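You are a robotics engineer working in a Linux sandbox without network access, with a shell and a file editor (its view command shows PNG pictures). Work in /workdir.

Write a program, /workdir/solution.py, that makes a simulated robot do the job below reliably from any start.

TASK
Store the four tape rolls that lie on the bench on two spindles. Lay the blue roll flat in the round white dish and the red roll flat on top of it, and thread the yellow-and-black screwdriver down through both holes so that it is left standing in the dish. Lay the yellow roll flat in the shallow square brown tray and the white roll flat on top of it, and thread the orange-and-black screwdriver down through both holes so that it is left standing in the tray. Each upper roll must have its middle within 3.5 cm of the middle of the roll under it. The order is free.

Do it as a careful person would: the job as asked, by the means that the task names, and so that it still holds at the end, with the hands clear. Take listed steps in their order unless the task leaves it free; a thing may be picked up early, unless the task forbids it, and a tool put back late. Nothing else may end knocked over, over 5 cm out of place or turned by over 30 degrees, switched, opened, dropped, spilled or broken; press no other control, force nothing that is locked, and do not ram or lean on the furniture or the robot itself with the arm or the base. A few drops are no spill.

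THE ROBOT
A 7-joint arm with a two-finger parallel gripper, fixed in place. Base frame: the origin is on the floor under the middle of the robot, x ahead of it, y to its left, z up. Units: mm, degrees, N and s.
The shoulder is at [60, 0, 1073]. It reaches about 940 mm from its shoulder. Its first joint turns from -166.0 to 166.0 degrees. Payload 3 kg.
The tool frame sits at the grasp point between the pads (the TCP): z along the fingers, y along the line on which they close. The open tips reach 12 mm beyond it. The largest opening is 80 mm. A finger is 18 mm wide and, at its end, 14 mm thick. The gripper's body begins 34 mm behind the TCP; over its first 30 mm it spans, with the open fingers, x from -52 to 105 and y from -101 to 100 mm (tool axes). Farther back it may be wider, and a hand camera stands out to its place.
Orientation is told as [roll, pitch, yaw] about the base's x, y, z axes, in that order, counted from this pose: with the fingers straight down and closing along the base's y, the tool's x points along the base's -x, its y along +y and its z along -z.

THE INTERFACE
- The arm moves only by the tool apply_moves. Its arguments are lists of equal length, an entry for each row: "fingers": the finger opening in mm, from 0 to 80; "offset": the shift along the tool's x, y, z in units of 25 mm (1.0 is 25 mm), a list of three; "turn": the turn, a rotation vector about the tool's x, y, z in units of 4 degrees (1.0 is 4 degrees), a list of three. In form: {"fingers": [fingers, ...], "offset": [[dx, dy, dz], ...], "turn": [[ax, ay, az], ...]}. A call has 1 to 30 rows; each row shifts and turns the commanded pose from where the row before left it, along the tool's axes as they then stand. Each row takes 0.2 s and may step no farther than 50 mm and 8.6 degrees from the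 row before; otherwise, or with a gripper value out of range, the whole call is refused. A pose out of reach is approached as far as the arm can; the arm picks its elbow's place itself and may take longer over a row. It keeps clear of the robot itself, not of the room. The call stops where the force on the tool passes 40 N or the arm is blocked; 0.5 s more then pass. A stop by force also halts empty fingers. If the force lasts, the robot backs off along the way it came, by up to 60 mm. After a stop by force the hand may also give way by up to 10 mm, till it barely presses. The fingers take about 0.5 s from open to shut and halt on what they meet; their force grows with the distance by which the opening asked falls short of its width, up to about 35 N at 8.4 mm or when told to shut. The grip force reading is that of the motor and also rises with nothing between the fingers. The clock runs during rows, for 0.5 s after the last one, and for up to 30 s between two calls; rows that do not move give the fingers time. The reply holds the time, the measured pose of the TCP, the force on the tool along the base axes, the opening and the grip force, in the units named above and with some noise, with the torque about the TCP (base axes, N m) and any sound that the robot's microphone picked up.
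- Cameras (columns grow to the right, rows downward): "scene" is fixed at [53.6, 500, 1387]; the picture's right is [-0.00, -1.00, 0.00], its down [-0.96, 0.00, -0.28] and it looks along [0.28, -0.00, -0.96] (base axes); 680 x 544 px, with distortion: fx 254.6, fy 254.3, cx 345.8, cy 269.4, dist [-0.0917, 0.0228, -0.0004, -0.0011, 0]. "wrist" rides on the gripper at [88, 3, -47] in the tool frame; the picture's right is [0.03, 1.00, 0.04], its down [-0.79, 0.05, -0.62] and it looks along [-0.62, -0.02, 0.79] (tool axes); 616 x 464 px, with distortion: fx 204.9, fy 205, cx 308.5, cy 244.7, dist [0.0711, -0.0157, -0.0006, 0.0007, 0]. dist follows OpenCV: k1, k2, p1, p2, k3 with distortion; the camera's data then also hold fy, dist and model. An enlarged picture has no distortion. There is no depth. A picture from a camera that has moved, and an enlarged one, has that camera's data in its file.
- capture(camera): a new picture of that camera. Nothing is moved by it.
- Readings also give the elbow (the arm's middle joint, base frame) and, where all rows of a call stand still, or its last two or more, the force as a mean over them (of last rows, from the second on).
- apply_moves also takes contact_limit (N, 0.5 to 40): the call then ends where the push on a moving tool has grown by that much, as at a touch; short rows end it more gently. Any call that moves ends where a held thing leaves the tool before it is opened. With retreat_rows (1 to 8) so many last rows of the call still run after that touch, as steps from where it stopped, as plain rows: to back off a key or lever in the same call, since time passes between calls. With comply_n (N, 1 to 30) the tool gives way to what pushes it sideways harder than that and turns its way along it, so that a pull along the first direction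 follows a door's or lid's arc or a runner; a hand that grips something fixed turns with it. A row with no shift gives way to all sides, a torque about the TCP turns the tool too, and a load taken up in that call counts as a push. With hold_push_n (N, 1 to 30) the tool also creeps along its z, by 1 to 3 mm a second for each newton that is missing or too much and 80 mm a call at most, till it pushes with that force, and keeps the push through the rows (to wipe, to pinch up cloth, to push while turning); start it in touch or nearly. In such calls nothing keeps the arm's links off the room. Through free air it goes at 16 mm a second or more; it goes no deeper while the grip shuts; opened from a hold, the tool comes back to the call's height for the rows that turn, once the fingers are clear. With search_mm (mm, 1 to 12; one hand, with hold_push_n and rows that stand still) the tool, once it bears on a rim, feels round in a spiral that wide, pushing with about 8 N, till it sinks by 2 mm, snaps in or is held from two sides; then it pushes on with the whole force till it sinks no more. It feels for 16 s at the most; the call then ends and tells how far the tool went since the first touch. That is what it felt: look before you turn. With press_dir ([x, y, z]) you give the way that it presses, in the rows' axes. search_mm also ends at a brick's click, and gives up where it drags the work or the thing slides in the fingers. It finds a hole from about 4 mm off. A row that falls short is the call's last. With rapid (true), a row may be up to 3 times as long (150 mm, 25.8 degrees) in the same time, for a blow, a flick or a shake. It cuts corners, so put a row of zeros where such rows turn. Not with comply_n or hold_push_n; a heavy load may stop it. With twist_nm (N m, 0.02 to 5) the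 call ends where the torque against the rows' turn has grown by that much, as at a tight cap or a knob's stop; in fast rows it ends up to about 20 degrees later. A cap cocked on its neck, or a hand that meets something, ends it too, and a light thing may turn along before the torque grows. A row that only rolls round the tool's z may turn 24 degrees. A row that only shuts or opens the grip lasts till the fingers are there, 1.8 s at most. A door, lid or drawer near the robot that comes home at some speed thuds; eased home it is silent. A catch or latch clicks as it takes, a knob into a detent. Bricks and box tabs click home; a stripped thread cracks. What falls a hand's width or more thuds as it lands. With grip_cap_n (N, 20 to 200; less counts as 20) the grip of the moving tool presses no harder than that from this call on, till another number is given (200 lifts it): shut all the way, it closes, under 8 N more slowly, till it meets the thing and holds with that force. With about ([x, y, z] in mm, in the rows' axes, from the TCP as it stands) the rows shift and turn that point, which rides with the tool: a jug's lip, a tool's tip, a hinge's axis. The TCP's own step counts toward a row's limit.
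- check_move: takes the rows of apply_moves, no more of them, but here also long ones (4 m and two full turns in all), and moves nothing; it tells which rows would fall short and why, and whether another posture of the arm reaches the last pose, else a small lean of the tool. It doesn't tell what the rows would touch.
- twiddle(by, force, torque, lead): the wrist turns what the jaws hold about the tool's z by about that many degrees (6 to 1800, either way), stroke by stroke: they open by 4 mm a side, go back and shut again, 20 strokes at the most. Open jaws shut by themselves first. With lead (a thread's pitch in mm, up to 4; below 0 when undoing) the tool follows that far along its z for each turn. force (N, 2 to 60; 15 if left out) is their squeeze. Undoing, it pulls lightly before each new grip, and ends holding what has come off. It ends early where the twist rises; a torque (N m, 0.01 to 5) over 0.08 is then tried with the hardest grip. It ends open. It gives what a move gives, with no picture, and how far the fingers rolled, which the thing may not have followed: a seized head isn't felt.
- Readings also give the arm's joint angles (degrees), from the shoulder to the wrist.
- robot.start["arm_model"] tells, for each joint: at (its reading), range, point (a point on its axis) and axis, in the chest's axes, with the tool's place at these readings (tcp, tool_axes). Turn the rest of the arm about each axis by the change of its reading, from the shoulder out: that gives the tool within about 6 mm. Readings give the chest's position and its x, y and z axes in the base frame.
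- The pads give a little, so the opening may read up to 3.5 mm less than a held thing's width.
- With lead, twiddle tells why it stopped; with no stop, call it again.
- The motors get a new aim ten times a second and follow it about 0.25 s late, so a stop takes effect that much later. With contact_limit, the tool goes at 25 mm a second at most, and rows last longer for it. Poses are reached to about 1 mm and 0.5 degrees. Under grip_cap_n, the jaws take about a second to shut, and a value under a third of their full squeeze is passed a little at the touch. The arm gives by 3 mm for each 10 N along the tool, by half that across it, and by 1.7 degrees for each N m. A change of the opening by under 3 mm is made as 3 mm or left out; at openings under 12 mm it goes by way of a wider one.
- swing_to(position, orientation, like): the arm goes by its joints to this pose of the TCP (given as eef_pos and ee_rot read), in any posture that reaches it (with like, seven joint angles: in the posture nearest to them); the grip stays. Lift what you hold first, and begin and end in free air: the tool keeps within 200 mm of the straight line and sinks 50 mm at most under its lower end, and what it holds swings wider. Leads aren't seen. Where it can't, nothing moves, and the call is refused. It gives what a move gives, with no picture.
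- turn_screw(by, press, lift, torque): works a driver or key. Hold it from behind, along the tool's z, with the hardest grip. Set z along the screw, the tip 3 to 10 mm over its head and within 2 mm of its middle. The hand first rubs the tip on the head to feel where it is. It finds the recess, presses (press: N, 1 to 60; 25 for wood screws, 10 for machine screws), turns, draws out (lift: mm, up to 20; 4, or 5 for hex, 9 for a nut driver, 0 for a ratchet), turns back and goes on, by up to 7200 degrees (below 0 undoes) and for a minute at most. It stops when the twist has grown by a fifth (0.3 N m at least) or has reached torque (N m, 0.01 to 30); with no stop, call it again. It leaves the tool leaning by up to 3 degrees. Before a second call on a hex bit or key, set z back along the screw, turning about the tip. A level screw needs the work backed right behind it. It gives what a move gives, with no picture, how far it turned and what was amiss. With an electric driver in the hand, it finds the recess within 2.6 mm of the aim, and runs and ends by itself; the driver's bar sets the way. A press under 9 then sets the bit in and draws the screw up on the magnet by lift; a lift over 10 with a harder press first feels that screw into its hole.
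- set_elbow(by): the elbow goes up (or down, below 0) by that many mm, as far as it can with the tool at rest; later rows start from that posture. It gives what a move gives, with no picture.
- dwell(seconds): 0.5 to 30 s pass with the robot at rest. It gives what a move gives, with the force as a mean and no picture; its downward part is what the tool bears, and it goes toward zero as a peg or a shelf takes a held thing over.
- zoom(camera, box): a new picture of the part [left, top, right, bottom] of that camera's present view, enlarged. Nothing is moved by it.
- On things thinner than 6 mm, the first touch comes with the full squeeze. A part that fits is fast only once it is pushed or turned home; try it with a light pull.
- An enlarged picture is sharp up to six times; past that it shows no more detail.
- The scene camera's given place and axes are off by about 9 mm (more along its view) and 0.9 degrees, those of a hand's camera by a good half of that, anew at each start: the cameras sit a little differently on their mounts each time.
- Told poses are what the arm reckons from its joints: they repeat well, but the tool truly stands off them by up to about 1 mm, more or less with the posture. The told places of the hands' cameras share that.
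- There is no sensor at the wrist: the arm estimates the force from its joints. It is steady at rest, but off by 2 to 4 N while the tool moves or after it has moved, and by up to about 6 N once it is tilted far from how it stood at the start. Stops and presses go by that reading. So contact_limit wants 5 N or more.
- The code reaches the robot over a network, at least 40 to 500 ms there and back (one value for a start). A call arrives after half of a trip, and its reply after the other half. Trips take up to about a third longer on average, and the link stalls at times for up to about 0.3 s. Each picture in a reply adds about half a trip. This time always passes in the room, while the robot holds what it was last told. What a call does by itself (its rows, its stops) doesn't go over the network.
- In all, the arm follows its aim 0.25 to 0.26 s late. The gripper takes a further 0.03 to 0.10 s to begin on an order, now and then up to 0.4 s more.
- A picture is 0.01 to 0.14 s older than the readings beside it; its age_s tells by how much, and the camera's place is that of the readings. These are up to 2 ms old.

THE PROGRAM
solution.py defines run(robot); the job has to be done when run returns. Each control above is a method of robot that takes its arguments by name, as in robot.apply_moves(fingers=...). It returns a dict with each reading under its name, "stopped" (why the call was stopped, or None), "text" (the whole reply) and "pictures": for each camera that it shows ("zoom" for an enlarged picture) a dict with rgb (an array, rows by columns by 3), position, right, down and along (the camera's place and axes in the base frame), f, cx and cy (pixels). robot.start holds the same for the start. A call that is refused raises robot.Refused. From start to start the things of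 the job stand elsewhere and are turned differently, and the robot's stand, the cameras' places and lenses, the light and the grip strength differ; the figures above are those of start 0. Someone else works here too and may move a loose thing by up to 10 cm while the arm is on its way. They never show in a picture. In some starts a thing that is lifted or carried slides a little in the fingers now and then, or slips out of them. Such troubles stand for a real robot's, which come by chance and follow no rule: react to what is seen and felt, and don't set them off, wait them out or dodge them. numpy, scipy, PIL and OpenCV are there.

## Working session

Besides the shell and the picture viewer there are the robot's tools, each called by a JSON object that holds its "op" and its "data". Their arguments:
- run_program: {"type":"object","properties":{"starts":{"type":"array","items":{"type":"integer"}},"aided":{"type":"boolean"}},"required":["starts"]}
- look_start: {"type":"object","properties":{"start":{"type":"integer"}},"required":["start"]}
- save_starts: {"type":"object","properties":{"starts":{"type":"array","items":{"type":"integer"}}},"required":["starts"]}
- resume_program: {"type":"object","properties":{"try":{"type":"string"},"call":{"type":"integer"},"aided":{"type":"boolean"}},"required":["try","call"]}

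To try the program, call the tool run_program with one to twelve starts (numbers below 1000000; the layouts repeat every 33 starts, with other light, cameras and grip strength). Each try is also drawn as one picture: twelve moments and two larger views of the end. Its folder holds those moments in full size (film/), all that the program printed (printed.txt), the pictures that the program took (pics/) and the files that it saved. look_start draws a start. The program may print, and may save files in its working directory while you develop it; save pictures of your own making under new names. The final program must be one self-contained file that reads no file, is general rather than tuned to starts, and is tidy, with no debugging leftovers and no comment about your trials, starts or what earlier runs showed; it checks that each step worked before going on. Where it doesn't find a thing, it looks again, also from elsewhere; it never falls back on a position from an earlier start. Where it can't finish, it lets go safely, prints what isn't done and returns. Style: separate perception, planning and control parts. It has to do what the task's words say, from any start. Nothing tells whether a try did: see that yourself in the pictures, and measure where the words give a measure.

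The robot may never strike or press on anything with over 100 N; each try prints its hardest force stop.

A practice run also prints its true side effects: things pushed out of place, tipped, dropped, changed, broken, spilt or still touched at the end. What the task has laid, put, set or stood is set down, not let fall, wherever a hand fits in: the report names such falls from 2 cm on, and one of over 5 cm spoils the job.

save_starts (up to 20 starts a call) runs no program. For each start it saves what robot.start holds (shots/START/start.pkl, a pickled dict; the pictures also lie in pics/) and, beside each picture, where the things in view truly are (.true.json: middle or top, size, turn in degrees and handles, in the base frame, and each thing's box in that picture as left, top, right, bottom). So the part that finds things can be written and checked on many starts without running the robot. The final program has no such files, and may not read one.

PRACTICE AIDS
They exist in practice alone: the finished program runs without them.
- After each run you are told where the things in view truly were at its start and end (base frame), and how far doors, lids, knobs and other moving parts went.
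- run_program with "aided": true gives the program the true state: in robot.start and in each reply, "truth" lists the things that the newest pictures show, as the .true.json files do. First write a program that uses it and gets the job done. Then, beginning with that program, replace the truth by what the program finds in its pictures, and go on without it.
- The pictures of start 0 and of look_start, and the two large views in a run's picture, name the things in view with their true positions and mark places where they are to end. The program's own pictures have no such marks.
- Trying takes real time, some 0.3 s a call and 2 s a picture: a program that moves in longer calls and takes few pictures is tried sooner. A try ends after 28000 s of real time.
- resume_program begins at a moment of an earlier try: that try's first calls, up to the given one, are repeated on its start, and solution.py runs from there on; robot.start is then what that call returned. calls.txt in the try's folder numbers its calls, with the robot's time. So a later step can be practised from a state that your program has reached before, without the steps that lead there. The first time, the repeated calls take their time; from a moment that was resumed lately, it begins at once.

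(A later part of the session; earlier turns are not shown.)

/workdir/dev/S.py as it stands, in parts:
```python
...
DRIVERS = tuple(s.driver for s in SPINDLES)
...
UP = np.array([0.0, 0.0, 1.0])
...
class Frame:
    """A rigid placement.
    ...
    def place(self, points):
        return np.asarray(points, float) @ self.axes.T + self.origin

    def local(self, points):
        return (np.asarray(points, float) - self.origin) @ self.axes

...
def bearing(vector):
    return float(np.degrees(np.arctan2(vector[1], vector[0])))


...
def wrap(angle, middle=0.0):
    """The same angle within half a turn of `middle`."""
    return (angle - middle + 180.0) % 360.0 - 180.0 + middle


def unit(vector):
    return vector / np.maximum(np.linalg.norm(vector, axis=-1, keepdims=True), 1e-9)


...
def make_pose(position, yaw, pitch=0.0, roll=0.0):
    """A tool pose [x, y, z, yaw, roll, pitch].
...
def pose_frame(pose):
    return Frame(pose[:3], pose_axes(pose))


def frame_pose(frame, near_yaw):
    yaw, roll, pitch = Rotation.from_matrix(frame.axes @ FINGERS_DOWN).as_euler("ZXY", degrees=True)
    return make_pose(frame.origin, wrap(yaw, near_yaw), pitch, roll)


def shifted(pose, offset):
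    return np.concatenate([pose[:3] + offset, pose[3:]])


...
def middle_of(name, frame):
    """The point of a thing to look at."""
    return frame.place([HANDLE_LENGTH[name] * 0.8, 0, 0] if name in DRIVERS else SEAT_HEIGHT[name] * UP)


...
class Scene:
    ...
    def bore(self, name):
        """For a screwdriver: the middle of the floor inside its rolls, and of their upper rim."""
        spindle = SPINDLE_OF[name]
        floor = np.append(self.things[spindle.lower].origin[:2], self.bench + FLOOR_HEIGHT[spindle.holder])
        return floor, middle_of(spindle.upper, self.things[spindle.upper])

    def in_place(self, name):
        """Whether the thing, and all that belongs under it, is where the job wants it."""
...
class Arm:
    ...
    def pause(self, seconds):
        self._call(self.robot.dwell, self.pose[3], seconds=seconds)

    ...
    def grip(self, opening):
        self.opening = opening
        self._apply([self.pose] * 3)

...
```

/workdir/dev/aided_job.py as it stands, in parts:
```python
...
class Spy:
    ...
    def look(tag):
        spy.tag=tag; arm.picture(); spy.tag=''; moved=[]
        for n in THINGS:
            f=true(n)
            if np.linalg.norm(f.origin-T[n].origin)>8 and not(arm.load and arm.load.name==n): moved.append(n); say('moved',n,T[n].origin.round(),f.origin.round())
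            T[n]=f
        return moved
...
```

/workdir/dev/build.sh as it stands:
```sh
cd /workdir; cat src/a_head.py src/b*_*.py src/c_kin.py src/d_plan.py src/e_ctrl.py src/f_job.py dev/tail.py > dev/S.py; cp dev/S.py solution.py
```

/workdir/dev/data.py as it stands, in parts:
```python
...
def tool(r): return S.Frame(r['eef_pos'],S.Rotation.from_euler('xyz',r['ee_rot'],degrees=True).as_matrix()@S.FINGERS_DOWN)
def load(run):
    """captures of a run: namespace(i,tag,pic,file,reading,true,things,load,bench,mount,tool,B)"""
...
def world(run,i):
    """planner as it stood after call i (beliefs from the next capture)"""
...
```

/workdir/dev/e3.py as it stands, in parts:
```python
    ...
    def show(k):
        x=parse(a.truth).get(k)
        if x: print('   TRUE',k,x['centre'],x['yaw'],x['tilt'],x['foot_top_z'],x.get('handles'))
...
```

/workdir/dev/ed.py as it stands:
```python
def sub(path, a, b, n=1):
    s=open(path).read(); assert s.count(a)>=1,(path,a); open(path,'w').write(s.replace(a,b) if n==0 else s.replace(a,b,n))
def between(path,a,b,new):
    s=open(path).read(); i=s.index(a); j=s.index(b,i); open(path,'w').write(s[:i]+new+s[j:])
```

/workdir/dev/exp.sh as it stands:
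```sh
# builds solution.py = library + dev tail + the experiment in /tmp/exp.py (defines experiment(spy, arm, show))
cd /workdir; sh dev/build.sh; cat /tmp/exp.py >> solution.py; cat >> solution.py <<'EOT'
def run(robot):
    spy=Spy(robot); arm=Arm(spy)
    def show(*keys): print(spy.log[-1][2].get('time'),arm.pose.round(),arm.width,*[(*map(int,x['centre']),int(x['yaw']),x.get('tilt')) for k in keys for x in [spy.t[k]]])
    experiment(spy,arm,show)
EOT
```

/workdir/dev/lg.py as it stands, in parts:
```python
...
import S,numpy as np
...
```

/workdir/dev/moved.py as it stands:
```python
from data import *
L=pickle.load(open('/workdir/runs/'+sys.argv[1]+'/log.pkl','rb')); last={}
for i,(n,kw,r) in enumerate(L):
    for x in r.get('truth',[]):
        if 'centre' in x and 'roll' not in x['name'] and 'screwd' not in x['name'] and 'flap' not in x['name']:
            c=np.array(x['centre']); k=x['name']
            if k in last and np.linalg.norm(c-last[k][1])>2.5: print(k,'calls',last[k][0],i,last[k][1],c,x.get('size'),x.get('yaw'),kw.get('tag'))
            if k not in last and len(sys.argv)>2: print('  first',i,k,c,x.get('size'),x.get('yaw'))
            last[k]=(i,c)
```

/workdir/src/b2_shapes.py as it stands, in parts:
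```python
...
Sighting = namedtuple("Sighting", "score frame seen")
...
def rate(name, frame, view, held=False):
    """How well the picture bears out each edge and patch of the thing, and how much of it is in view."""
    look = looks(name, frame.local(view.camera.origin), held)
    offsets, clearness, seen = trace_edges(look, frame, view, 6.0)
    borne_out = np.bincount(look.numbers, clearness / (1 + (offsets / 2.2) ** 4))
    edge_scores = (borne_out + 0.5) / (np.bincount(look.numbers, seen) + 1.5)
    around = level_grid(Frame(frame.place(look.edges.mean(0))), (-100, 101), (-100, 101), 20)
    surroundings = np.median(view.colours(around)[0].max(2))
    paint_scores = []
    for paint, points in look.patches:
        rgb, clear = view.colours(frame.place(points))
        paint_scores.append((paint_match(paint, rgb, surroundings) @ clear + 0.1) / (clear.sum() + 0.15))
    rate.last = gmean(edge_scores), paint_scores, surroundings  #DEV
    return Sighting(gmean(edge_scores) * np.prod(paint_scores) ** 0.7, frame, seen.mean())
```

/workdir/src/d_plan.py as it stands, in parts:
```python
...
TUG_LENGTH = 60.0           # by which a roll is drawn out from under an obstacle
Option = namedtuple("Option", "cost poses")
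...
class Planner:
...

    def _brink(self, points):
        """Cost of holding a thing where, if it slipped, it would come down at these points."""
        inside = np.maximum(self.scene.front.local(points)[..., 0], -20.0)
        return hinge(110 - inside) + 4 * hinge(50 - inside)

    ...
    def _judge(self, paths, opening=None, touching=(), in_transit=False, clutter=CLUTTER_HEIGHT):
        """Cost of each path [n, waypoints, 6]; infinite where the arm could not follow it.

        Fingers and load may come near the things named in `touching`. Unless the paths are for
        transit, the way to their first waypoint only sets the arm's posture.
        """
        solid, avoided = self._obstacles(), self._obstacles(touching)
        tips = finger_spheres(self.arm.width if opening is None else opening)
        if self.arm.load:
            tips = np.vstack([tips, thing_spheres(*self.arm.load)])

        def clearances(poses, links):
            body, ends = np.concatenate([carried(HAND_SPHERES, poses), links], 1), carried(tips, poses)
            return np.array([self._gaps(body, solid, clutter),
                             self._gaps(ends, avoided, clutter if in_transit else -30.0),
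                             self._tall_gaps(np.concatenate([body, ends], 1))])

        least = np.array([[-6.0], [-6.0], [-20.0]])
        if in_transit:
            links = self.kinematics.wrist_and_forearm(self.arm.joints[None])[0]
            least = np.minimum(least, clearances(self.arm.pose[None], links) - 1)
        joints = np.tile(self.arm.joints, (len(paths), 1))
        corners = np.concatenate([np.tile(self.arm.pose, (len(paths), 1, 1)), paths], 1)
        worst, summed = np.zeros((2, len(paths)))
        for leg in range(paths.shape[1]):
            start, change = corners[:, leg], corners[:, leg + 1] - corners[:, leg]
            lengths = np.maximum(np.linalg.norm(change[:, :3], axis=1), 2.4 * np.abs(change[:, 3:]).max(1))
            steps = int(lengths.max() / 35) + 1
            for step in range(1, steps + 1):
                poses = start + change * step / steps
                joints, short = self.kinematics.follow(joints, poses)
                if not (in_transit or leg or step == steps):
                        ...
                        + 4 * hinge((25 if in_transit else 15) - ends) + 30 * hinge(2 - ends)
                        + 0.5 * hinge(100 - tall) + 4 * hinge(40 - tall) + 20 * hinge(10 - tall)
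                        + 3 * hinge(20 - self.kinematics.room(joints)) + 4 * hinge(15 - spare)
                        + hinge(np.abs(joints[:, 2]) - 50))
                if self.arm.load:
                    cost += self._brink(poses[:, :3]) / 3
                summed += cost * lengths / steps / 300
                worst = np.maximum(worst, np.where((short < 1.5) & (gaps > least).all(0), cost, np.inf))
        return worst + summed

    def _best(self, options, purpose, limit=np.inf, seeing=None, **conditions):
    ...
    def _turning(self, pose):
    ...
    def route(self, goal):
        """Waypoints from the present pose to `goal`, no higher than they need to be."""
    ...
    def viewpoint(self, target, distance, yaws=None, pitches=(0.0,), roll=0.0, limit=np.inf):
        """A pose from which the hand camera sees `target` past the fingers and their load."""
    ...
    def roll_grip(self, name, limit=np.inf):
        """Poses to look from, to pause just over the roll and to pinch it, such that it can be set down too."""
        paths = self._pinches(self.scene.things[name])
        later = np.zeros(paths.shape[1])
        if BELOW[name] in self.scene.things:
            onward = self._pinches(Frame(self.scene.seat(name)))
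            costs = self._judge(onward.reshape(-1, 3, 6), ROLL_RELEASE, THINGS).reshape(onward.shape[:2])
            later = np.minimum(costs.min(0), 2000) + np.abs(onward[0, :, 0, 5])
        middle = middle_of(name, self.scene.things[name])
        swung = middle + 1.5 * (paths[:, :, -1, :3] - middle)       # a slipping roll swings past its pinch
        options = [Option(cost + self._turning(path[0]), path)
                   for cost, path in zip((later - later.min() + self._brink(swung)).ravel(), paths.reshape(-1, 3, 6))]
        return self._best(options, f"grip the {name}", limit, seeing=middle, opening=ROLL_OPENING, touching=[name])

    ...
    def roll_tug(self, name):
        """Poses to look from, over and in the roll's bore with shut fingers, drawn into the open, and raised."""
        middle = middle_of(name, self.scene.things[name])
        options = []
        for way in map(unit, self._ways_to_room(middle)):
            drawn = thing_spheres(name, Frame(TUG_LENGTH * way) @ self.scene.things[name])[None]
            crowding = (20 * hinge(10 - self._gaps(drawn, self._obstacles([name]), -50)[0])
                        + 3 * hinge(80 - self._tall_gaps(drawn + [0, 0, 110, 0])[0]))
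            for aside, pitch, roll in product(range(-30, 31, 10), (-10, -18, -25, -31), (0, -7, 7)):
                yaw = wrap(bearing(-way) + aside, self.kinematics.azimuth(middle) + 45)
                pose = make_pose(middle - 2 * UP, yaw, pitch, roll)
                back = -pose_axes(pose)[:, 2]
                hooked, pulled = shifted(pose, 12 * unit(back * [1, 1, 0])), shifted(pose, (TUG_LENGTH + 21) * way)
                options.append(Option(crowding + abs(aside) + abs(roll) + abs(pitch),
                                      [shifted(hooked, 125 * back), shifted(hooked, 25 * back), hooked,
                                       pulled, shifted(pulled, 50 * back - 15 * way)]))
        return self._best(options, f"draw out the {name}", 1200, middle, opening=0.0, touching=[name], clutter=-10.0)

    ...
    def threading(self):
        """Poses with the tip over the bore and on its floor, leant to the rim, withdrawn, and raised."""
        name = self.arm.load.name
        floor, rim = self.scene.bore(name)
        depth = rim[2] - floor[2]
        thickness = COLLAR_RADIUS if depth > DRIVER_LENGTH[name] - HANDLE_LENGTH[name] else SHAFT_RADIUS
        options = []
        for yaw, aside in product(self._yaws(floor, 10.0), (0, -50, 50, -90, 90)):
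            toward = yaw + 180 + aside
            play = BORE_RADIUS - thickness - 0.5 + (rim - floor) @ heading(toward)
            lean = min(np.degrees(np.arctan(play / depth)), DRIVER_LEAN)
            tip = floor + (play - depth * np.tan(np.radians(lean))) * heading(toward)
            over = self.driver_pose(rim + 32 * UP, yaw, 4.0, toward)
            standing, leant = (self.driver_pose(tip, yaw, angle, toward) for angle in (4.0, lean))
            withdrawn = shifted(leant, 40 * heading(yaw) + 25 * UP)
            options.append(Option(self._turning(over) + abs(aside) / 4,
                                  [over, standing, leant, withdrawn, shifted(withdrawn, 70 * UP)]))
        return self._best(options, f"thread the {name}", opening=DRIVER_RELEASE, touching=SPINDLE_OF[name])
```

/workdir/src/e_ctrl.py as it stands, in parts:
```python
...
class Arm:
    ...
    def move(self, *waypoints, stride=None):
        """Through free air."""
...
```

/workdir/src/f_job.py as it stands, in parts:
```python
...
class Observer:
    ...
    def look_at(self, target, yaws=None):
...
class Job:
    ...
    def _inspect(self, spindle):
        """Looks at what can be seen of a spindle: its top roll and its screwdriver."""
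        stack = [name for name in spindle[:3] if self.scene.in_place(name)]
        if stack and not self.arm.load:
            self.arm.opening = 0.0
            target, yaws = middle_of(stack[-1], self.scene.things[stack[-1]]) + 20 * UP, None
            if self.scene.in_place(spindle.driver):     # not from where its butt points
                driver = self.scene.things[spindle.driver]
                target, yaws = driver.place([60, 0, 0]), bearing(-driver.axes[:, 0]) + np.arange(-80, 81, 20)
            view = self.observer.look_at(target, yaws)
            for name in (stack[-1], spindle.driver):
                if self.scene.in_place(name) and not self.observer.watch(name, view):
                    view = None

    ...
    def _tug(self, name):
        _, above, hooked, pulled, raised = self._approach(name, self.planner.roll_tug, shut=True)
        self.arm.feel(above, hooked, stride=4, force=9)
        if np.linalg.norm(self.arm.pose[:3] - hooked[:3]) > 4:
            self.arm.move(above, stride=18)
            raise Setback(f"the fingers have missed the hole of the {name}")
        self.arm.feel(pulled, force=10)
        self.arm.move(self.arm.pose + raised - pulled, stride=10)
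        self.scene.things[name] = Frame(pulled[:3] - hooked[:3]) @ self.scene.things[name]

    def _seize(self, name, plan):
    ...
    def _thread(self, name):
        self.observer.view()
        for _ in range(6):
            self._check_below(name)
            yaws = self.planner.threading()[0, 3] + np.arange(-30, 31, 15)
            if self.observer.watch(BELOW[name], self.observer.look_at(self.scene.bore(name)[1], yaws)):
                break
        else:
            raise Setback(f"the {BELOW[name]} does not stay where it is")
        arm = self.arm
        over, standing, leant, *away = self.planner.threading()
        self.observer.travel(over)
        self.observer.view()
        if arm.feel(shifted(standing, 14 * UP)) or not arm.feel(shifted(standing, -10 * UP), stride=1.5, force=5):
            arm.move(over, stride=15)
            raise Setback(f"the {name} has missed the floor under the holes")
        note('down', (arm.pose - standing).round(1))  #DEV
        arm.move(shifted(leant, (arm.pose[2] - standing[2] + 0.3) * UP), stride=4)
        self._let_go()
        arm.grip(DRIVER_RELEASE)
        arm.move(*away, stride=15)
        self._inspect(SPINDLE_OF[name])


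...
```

View /workdir/view/s.png

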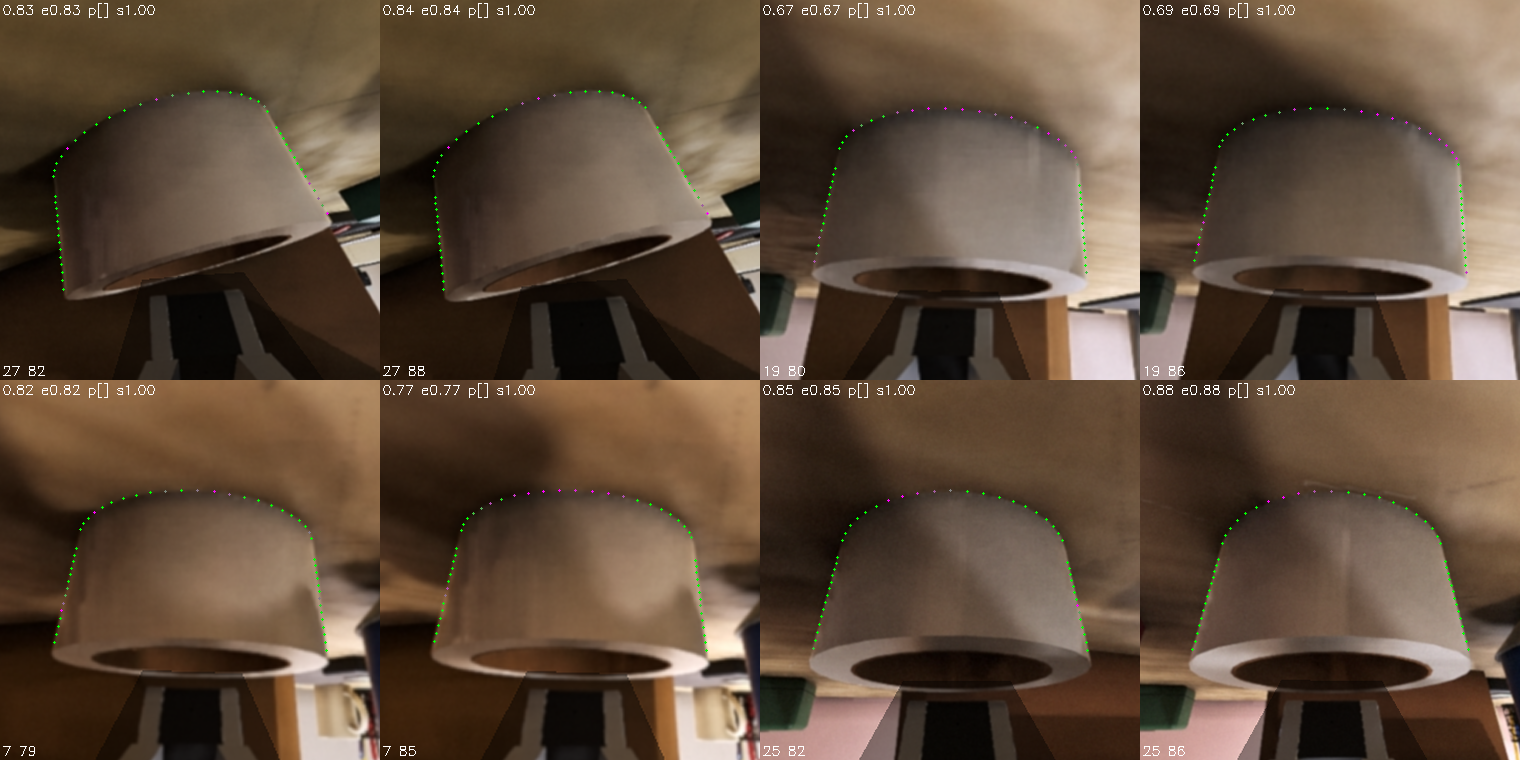

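```bash
cd /workdir && cat > /tmp/e.py <<'E'
from ed import *
P='src/d_plan.py'; J='src/f_job.py'; C='src/e_ctrl.py'; B='src/b2_shapes.py'
sub(B,'''    return Sighting(gmean(edge_scores) * np.prod(paint_scores) ** 0.7, frame, seen.mean())''','''    telling = 1.0 if look.patches or held else 0.3      # a bare outline confirms a thing, but does not find one
    return Sighting(gmean(edge_scores) * np.prod(paint_scores) ** 0.7, frame, telling * seen.mean())''')
sub(P,'make_pose(middle - 2 * UP, yaw','make_pose(middle - 3 * UP, yaw')
sub(P,'''                hooked, pulled = shifted(pose, 12 * unit(back * [1, 1, 0])), shifted(pose, (TUG_LENGTH + 21) * way)
''','''                hooked = shifted(pose, 12 * unit(back * [1, 1, 0]))
                pulled = shifted(pose, (TUG_LENGTH + 21) * way + 4 * UP)     # rising, so as not to wedge the roll
''')
sub(J,'''        self.arm.move(self.arm.pose + raised - pulled, stride=10)
        self.scene.things[name] = Frame(pulled[:3] - hooked[:3]) @ self.scene.things[name]
''','''        self.scene.things[name] = Frame((self.arm.pose[:3] - hooked[:3]) * [0.9, 0.9, 0]) @ self.scene.things[name]
        self.arm.move(self.arm.pose + raised - pulled, stride=10)
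''')
E
dev/py /tmp/e.py; sh dev/build.sh; sed -n '/STEP orange screwdriver 1$/,$p' runs/021_start7/dev.txt | grep "butt\|STEP\|SLIP\|reach the\|shift"| cut -c1-130; dev/py dev/lg.py 021_start7 163 170 so | cut -c1-200;  dev/py dev/lg.py 021_start7 180 183 so | cut -c1-200; dev/py dev/lg.py 021_start7 196 199 so | cut -c1-200; dev/py dev/lg.py 021_start7 212 219 so | cut -c1-200
```

```text
148 STEP orange screwdriver 1
148  plan reach the orange screwdriver cost 161 ok 152/520 [203. 835. 844. -38.   6.  36.] cpu 49
154  plan shift the orange screwdriver cost 31 ok 56/117 [245. 716. 851. -39.   6.  36.] cpu 50
167  butt orange screwdriver 0.0 -8.8
167 SLIP the orange screwdriver has slid in the fingers
167 STEP orange screwdriver 2
183  butt orange screwdriver 0.0 -9.2
183 SLIP the orange screwdriver has slid in the fingers
183 STEP orange screwdriver 3
199  butt orange screwdriver 0.0 -10.2
199 SLIP the orange screwdriver has slid in the fingers
199 STEP orange screwdriver 4
215  butt orange screwdriver 0.69 -0.2
217 SLIP the orange screwdriver has slipped out of the fingers
217 STEP orange screwdriver 5
219  plan reach the orange screwdriver cost 63 ok 355/520 [347. 626. 838. -23.   0.  -2.] cpu 62
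225  plan shift the orange screwdriver cost 80 ok 72/117 [332. 633. 843.  22.   0.  -2.] cpu 63
239  butt orange screwdriver 0.57 -0.1
241  butt orange screwdriver 0.66 -0.1
243  butt orange screwdriver 0.6 -0.0
163 captu ck_up/_seize/_approach   [] []    (178, 771, 840, 140, 0) 
164 apply k_up/_seize/feel/_call 10 311.3 [228. 729. 841.] [  0.   2. 140.] 45.6 0.0  (178, 771, 840, 140, 0) 
165 apply k_up/_seize/grip/_call 3 312.7 [229. 729. 841.] [  0.   2. 140.] 32.7 27.8  (178, 771, 840, 141, 0) 
166 apply er/_pick_up/feel/_call 20 317.2 [226. 731. 936.] [ -0.   2. 140.] 31.5 27.5  (175, 772, 922, 141, 5) 
167 captu _thread   [] []    (175, 772, 922, 141, 5) 
168 apply _put_aside/_call 1 318.2 [228. 729. 936.] [ -0.   2. 140.] 31.5 27.9  (178, 770, 923, 141, 5) 
169 apply _put_aside/feel/_call 16 322.1 [228. 729. 859.] [  0.   2. 140.] 31.3 27.9  (177, 771, 845, 141, 6) 
170 apply e/_set_down/feel/_call 12 324.1 [228. 729. 854.] [  0.   2. 140.] 31.3 28.2 row 7: the force on the tool chang (178, 771, 840, 141, 6) 
180 apply k_up/_seize/feel/_call 10 335.1 [227. 728. 841.] [  0.   2. 140.] 45.4 0.2  (177, 770, 840, 141, 0) 
181 apply k_up/_seize/grip/_call 3 336.5 [227. 728. 841.] [  0.   2. 140.] 32.5 28.3  (177, 770, 840, 140, 0) 
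182 apply er/_pick_up/feel/_call 20 341.0 [224. 730. 936.] [  0.   2. 140.] 28.6 29.0  (174, 770, 916, 141, 0) 
183 captu _thread   [] []    (174, 770, 916, 141, 0) 
196 apply k_up/_seize/feel/_call 10 358.6 [228. 728. 841.] [ -0.   2. 140.] 44.5 0.0  (176, 769, 840, 141, 0) 
197 apply k_up/_seize/grip/_call 3 360.0 [228. 728. 841.] [ -0.   2. 140.] 32.5 28.3  (176, 769, 840, 142, 0) 
198 apply er/_pick_up/feel/_call 20 364.6 [225. 729. 936.] [  0.   2. 141.] 31.3 27.9  (174, 769, 922, 142, 6) 
199 captu _thread   [] []    (174, 769, 921, 142, 6) 
212 apply k_up/_seize/feel/_call 10 382.1 [228. 726. 841.] [  0.   2. 141.] 45.4 0.1  (177, 767, 840, 141, 0) 
213 apply k_up/_seize/grip/_call 3 383.5 [227. 726. 841.] [  0.   2. 141.] 32.5 28.3  (177, 767, 840, 141, 0) 
214 apply er/_pick_up/feel/_call 19 387.9 [224. 727. 936.] [  0.   2. 141.] 32.5 28.1  (174, 768, 935, 141, 0) 
215 captu _thread   [] []    (174, 769, 935, 141, 0) 
216 apply _thread/_call 9 391.3 [ 294.  651. 1055.] [ -0.  50. 155.] 0.0 21.9 row 9: the held thing left the too (308, 643, 842, 154, 12) 
217 dwell _thread/_call  392.3 [ 294.  651. 1055.] [ -0.  50. 155.] 0.0 21.9  (310, 646, 840, 155, 22) 
218 apply find/_call 22 397.3 [ 235.  622. 1086.] [  0. -15.  47.] 0.0 21.9  (310, 646, 840, 155, 22) 
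219 captu find   [] []    (310, 646, 840, 155, 22) 
```

```bash
cd /workdir && cat > dev/carry.py <<'E'
from data import *
import os
for run in sorted(r for a in sys.argv[1:] for r in glob.glob('/workdir/runs/'+a+'*')):
    if not os.path.exists(run+'/log.pkl'): continue
    E=load(run); fr=E[-1].front; o=[]
    for e in E:
        if e.load and e.load.name in S.DRIVERS:
            f=e.tool@e.load.frame; c=f.place([70,0,0])
            o.append('%s%s in%.0f h%.0f y%.0f'%('| ' if e.tag.endswith('_thread') and c[2]-e.bench<130 else '',e.load.name[0],fr.local(c)[0],c[2]-e.bench,S.wrap(S.frame_pose(e.tool,90)[3]-S.bearing(fr.axes[:,0]),90)))
    print(run[-7:],*o[:6])
E
dev/py dev/carry.py 018 021; grep -h "screwdriver has slipped" runs/01[1-9]*/dev.txt runs/02*/dev.txt /dev/null -H | cut -c1-80
```

```text
start20 | y in135 h109 y184 y in113 h223 y116 y in214 h294 y116 | o in209 h108 y105 | o in109 h109 y86
start22 | y in164 h108 y171 y in100 h282 y113 y in176 h296 y142 | o in109 h107 y96 | o in56 h108 y94 o in83 h260 y107
start23 | y in180 h108 y194 y in102 h281 y116 y in185 h295 y116 | o in134 h108 y81 o in108 h206 y106 o in172 h265 y106
start24 | y in160 h109 y186 y in104 h227 y120 y in225 h294 y150 | o in144 h108 y90 o in87 h204 y105 o in146 h265 y110
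start25 | y in145 h109 y166 y in110 h225 y120 y in229 h295 y150 | o in127 h108 y48 o in89 h204 y100 o in129 h265 y100
start26 | y in163 h108 y180 y in106 h278 y112 y in179 h296 y142 | o in140 h108 y210 o in43 h260 y132 o in170 h264 y132
start27 | y in148 h108 y179 y in80 h280 y112 y in157 h296 y142
start28 | y in160 h107 y166 y in66 h281 y118 y in158 h296 y119 | o in111 h109 y10 o in135 h260 y103 o in177 h264 y98
start29 | y in232 h107 y88 y in156 h224 y100 y in199 h295 y130 | o in149 h108 y77 o in148 h204 y95 o in168 h265 y90
start30 | y in191 h108 y267 y in107 h278 y239 y in191 h296 y224 | o in107 h108 y186 o in51 h310 y124 o in118 h265 y124
start31 | y in143 h109 y172 y in95 h226 y114 y in193 h295 y144 | o in124 h108 y-3 o in114 h204 y99 o in150 h265 y94
start32 | y in166 h109 y164 y in146 h224 y112 y in236 h295 y132 | o in146 h108 y192 o in78 h259 y122 o in178 h265 y122
start18 | y in151 h108 y193 y in138 h225 y112 y in215 h295 y142 | o in140 h109 y126 o in109 h205 y107 o in179 h265 y112
start19 | y in177 h108 y184 y in81 h280 y120 y in176 h296 y120 | o in170 h110 y92 o in102 h259 y105 o in149 h265 y100
start27 | y in165 h108 y176 y in70 h279 y110 y in139 h296 y140 | o in128 h109 y91 o in165 h204 y90 o in165 h265 y90
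_start7 | y in164 h109 y161 y in143 h224 y116 y in235 h295 y146 | o in108 h109 y96 | o in107 h109 y96 | o in105 h109 y97
runs/015_start11/dev.txt:148 SLIP the orange screwdriver has slipped out of the 
runs/015_start11/dev.txt:158 SLIP the orange screwdriver has slipped out of the 
runs/015_start5/dev.txt:138 SLIP the orange screwdriver has slipped out of the f
runs/015_start5/dev.txt:148 SLIP the orange screwdriver has slipped out of the f
runs/018_start20/dev.txt:156 SLIP the orange screwdriver has slipped out of the 
runs/018_start20/dev.txt:168 SLIP the orange screwdriver has slipped out of the 
runs/018_start22/dev.txt:138 SLIP the orange screwdriver has slipped out of the 
runs/021_start7/dev.txt:217 SLIP the orange screwdriver has slipped out of the f
```

```bash
cd /workdir && cat > /tmp/e.py <<'E'
from ed import *
P='src/d_plan.py'; J='src/f_job.py'; C='src/e_ctrl.py'; B='src/b2_shapes.py'
sub(P,'''    def _brink(self, points):
        """Cost of holding a thing where, if it slipped, it would come down at these points."""
        inside = np.maximum(self.scene.front.local(points)[..., 0], -20.0)
        return''','''    def _brink(self, name, points):
        """Cost of holding a thing where, if it slipped, it would fall from these points; screwdrivers roll far."""
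        inside = np.maximum(self.scene.front.local(points)[..., 0], -20.0)
        if name in DRIVERS:
            inside -= 0.35 * (points[..., 2] - self.scene.bench)
        return''')
sub(P,'self._brink(swung)','self._brink(name, swung)')
sub(P,'worst, summed = np.zeros((2, len(paths)))','worst, summed, riskiest = np.zeros((3, len(paths)))')
sub(P,'''                if self.arm.load:
                    cost += self._brink(poses[:, :3]) / 3
                summed += cost * lengths / steps / 300
''','''                risk = self._brink(self.arm.load.name, poses[:, :3]) / 3 if self.arm.load else 0.0
                summed += (cost + risk) * lengths / steps / 300
                riskiest = np.maximum(riskiest, risk)
''')
sub(P,'return worst + summed\n','return worst + summed + riskiest\n')
sub(J,'np.arange(-30, 31, 15)','np.arange(-75, 46, 15)')
E
dev/py /tmp/e.py; sh dev/build.sh; cat > /tmp/a.py <<'E'
from data import *
for run in sorted(glob.glob('/workdir/runs/018*'))[1:]:
    E=load(run); fr=E[-1].front; o=[]; done=set()
    for e in E:
        if e.load and e.load.name in S.DRIVERS and e.load.name not in done:
            n=e.load.name; done.add(n)
            p,_=world(run,e.i-1); S.OUT=None; p.arm.load=e.load
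            th=p.threading(); v=p.viewpoint(p.scene.bore(n)[1],240,th[0,3]+np.arange(-75,46,15),(50,30,10))
            for q in (*p.route(v),th[0]):
                c=(S.pose_frame(q)@e.load.frame).place([70,0,0]); o.append('in%.0f h%.0f y%.0f,'%(fr.local(c)[0],c[2]-e.bench,S.wrap(q[3]-S.bearing(fr.axes[:,0]),90)))
            o.append('|')
    print(run[-7:],*o)
E
dev/py /tmp/a.py
```

```text
start22 in164 h108 y171, in139 h226 y97, in139 h226 y97, in175 h296 y142, | in109 h107 y96, in89 h204 y102, in89 h204 y102, in143 h265 y162, |
start23 in195 h224 y86, in188 h296 y146, | in134 h108 y81, in165 h204 y91, in165 h204 y91, in175 h265 y136, |
start24 in160 h109 y186, in217 h225 y90, in217 h225 y90, in226 h296 y150, | in144 h108 y90, in105 h202 y100, in105 h202 y100, in152 h265 y160, |
start25 in222 h224 y90, in230 h296 y150, | in127 h227 y48, in119 h214 y71, in108 h204 y95, in137 h265 y170, |
start26 in203 h224 y82, in180 h296 y142, | in140 h108 y210, in117 h205 y102, in117 h205 y102, in172 h265 y162, |
start27 in180 h224 y82, in156 h296 y142, |
start28 in160 h107 y166, in158 h226 y88, in158 h226 y88, in158 h296 y148, | in65 h228 y10, in73 h215 y59, in106 h205 y108, in182 h265 y138, |
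start29 in213 h224 y85, in200 h296 y130, | in149 h108 y77, in168 h204 y90, in168 h204 y90, in172 h265 y120, |
start30 in191 h108 y267, in181 h356 y239, in181 h356 y239, in197 h296 y224, | in107 h108 y186, in147 h274 y79, in147 h274 y79, in122 h265 y154, |
start31 in209 h225 y84, in194 h296 y144, | in124 h227 y-3, in138 h214 y48, in115 h203 y99, in158 h265 y144, |
start32 in203 h225 y97, in238 h296 y142, | in146 h108 y192, in166 h204 y92, in166 h204 y92, in180 h265 y152, |
```

```bash
cd /workdir && cat > /tmp/e.py <<'E'
from ed import *
P='src/d_plan.py'
sub(P,'''                risk = self._brink(self.arm.load.name, poses[:, :3]) / 3 if self.arm.load else 0.0
''','''                aloft = self.arm.load and (in_transit or not leg)
                risk = self._brink(self.arm.load.name, poses[:, :3]) / 3 if aloft else 0.0
''')
E
dev/py /tmp/e.py; sh dev/build.sh; dev/py /tmp/a.py | cut -c1-220; dev/py dev/lg.py 018_start26 144 151 so | cut -c1-200; dev/py dev/sm.py 015 016 018 021 | grep -o "start[0-9]* \|tilt.*" | paste - - | tr '\n' ';'
```

```text
start22 in164 h108 y171, in139 h226 y97, in139 h226 y97, in175 h296 y142, | in109 h107 y96, in89 h204 y102, in89 h204 y102, in143 h265 y162, |
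start23 in195 h224 y86, in188 h296 y146, | in134 h108 y81, in126 h204 y101, in126 h204 y101, in168 h265 y86, |
start24 in160 h109 y186, in217 h225 y90, in217 h225 y90, in226 h296 y150, | in144 h108 y90, in105 h202 y100, in105 h202 y100, in152 h265 y160, |
start25 in222 h224 y90, in230 h296 y150, | in127 h108 y48, in143 h274 y85, in143 h274 y85, in137 h265 y160, |
start26 in203 h224 y82, in180 h296 y142, | in140 h108 y210, in117 h205 y102, in117 h205 y102, in172 h265 y162, |
start27 in180 h224 y82, in156 h296 y142, |
start28 in160 h107 y166, in158 h226 y88, in158 h226 y88, in158 h296 y148, | in65 h228 y10, in73 h215 y59, in106 h205 y108, in182 h265 y138, |
start29 in213 h224 y85, in200 h296 y130, | in149 h108 y77, in148 h204 y95, in148 h204 y95, in166 h265 y80, |
start30 in191 h108 y267, in181 h356 y239, in181 h356 y239, in191 h296 y224, | in107 h108 y186, in147 h274 y79, in147 h274 y79, in122 h265 y154, |
start31 in209 h225 y84, in194 h296 y144, | in124 h227 y-3, in157 h214 y45, in135 h203 y94, in155 h265 y124, |
start32 in203 h225 y97, in238 h296 y142, | in146 h108 y192, in166 h204 y92, in166 h204 y92, in180 h265 y152, |
144 captu _thread   [] []    (543, 462, 1053, 166, 84) 
145 apply _thread/feel/_call 23 320.1 [ 558.  458. 1006.] [-135.   90.   35.] 32.4 42.6  (552, 460, 941, 169, 84) 
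146 apply _thread/feel/_call 17 323.5 [557. 458. 993.] [-134.   90.   36.] 32.4 42.9 row 12: the force on the tool chan (552, 459, 928, 169, 84) 
147 dwell _thread/feel/_call  324.9 [557. 458. 993.] [-132.   90.   37.] 32.4 42.8  (552, 459, 928, 169, 84) 
148 apply _thread/_call 8 327.4 [586. 454. 989.] [ -1.  80. 169.] 32.4 43.1  (569, 456, 926, 170, 74) 
149 apply ead/_let_go/grip/_call 3 329.1 [585. 453. 989.] [ -2.  80. 168.] 43.4 0.1  (569, 455, 924, -180, 69) 
150 apply _thread/grip/_call 3 330.8 [585. 453. 989.] [ -2.  80. 168.] 62.4 0.0  (569, 455, 924, -180, 69) 
151 apply _thread/_call 9 333.5 [ 546.  460. 1081.] [ -1.  80. 169.] 62.4 0.0  (569, 455, 924, -180, 69) 
start4 	tilt 75 74;start5 	tilt 76 104;start6 	tilt 74 74;start7 	tilt 87 74;start8 	tilt 88 73;start9 	tilt 81 74;start10 	tilt 76 73;start11 	tilt 77 99;start12 	tilt 75 74;start13 	tilt 76 73;start14 	tilt 74 74;start15 	tilt 129 80;start16 	tilt 80 69;start17 	tilt 76 70;start18 	tilt 86 173;start19 	tilt 76 74;start20 	tilt 4 75;start21 	tilt 75 74;start20 	tilt 75 0;start22 	tilt 76 88;start23 	tilt 76 75;start24 	tilt 76 69;start25 	tilt 76 69;start26 	tilt 75 69;start27 	tilt 76 0;start28 	tilt 75 74;start29 	tilt 76 74;start30 	tilt 88 69;start31 	tilt 76 74;start32 	tilt 75 72;start7 	tilt 88 69;start18 	tilt 88 74;start19 	tilt 76 74;start27 	tilt 76 74;
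```

```bash
cd /workdir && dev/py - <<'E'
from ed import *
sub('src/d_plan.py','Option(self._turning(over) + abs(aside) / 4,','Option(3 * self._turning(over) + abs(aside) / 4,')
E
cat > /tmp/exp.py <<'E'
def experiment(spy,arm,show):
    arm.opening=0.0; show('so')
    arm.move(shifted(arm.pose,-1.2*UP)); show('so'); print(spy.log[-1][2]['wrist_force'])
    arm.grip(arm.width+11); show('so'); arm.pause(2); show('so'); print(spy.t['so'])
E
sh dev/exp.sh
```

```text
(no output)
```

{"op": "resume_program", "data": {"try": "018_start26", "call": 148, "aided": true}}

```text
start 26: the program ran to its end; ended at 333 s after 3 calls; force stops 0; side effects: none; picture: runs/022_start26/film.png
truly, at the start (base frame, mm): parcel tape roll middle [664.0, 169.0, 845.0], turned -142.0 degrees; trinket dish middle [659.0, 320.0, 833.0], turned 46.0 degrees; parcel tape roll middle [816.0, 4.0, 845.0], turned -77.0 degrees; flat screwdriver middle [353.0, 634.0, 837.0], turned -141.0 degrees; trinket dish top [659.0, 320.0, 829.0], turned 46.0 degrees; parcel tape roll middle [382.0, 532.0, 845.0], turned -145.0 degrees; brown tray top [538.0, 460.0, 825.0], turned -79.0 degrees; parcel tape roll middle [858.0, 236.0, 845.0], turned -146.0 degrees; cross screwdriver middle [286.0, 715.0, 837.0], turned -112.0 degrees
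truly, at the end (base frame, mm): parcel tape roll middle [659.0, 321.0, 869.0], turned -118.0 degrees; trinket dish middle [659.0, 320.0, 833.0], turned 46.0 degrees; parcel tape roll middle [660.0, 321.0, 917.0], turned 45.0 degrees; flat screwdriver middle [679.0, 322.0, 935.0], turned -174.0 degrees; parcel tape roll middle [537.0, 462.0, 849.0], turned -110.0 degrees; parcel tape roll middle [539.0, 463.0, 897.0], turned -150.0 degrees; cross screwdriver middle [570.0, 454.0, 926.0], turned 166.0 degrees; tray middle [538.0, 460.0, 836.0], turned -79.0 degrees; order carton left flap middle [791.0, 451.0, 974.0], turned to 131.0 degrees (shut 0.0, open 170.0); earphones box middle [723.0, 521.0, 839.0], turned -84.0 degrees; bike lamp box middle [621.0, 654.0, 844.0], turned -47.0 degrees; barcode scanner power switch middle [706.0, 712.0, 844.0], turned to -10.0 degrees (shut -10.0, open 10.0); postal scale tare button middle [501.0, 731.0, 851.0], slid to -0.0 (shut 0.0, open 3.0); order carton front flap middle [920.0, 303.0, 973.0], turned to 141.4 degrees (shut 0.0, open 170.0); order carton middle [944.0, 418.0, 881.0], turned -12.0 degrees; order carton back flap middle [968.0, 529.0, 976.0], turned to 136.1 degrees (shut 0.0, open 170.0)
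truly, parts that move: order carton left flap turns from 0 (shut) to 170 (open) degrees: 131 at the start, 131 to 131 on the way, 131 at the end; order carton front flap turns from 0 (shut) to 170 (open) degrees: 141.4 at the start, 141.4 to 141.4 on the way, 141.4 at the end; order carton back flap turns from 0 (shut) to 170 (open) degrees: 136.1 at the start, 136.1 to 136.1 on the way, 136.1 at the end; barcode scanner power switch turns from -10 (shut) to 10 (open) degrees: -10 at the start, -10 to -10 on the way, -10 at the end; postal scale tare button slides from 0 (shut) to 3 (open) mm: -0 at the start, -0 to -0 on the way, -0 at the end; postal scale power switch turns from -10 (shut) to 10 (open) degrees: -10 at the start, -10 to -10 on the way, -10 at the end; label printer print button slides from 0 (shut) to 3 (open) mm: -0 at the start, -0 to -0 on the way, -0 at the end
327.4 [586. 454. 989. 170.  -0.  80.] 32.4 (569, 456, 926, 170, 74)
328.5 [586. 453. 990. 170.  -0.  80.] 32.4 (569, 456, 926, 170, 74)
[-0.9, -2.3, 3.2]
330.2 [586. 453. 988. 170.  -0.  80.] 43.4 (570, 454, 926, 166, 73)
333.1 [586. 453. 988. 170.  -0.  80.] 43.4 (570, 454, 926, 166, 73)
{'name': 'cross screwdriver', 'centre': [570.0, 454.0, 926.0], 'size': [204.0, 34.0, 31.0], 'yaw': 166.0, 'tilt': 73, 'foot_top_z': [823.0, 1028.0], 'handles': [[586.0, 450.0, 980.0]]}
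```

```bash
cd /workdir && dev/py - <<'E'
from ed import *
J='src/f_job.py'
sub(J,'''        arm.move(shifted(leant, (arm.pose[2] - standing[2] + 0.3) * UP), stride=4)
''','''        arm.move(shifted(leant, (arm.pose[2] - standing[2] - 0.8) * UP), stride=4)     # the tip stays on the floor
''')
between(J,'''            target, yaws = middle_of(stack[-1]''','''            for name in (stack[-1], spindle.driver):''','''            target, view = middle_of(stack[-1], self.scene.things[stack[-1]]) + 20 * UP, None
            if self.scene.in_place(spindle.driver):
                driver = self.scene.things[spindle.driver]
                target = driver.place([60, 0, 0])
                with suppress(OutOfReach):              # best not from where its butt points
                    view = self.observer.look_at(target, bearing(-driver.axes[:, 0]) + np.arange(-80, 81, 20))
            view = view or self.observer.look_at(target)
''')
E
sh dev/build.sh
```

```text
(no output)
```

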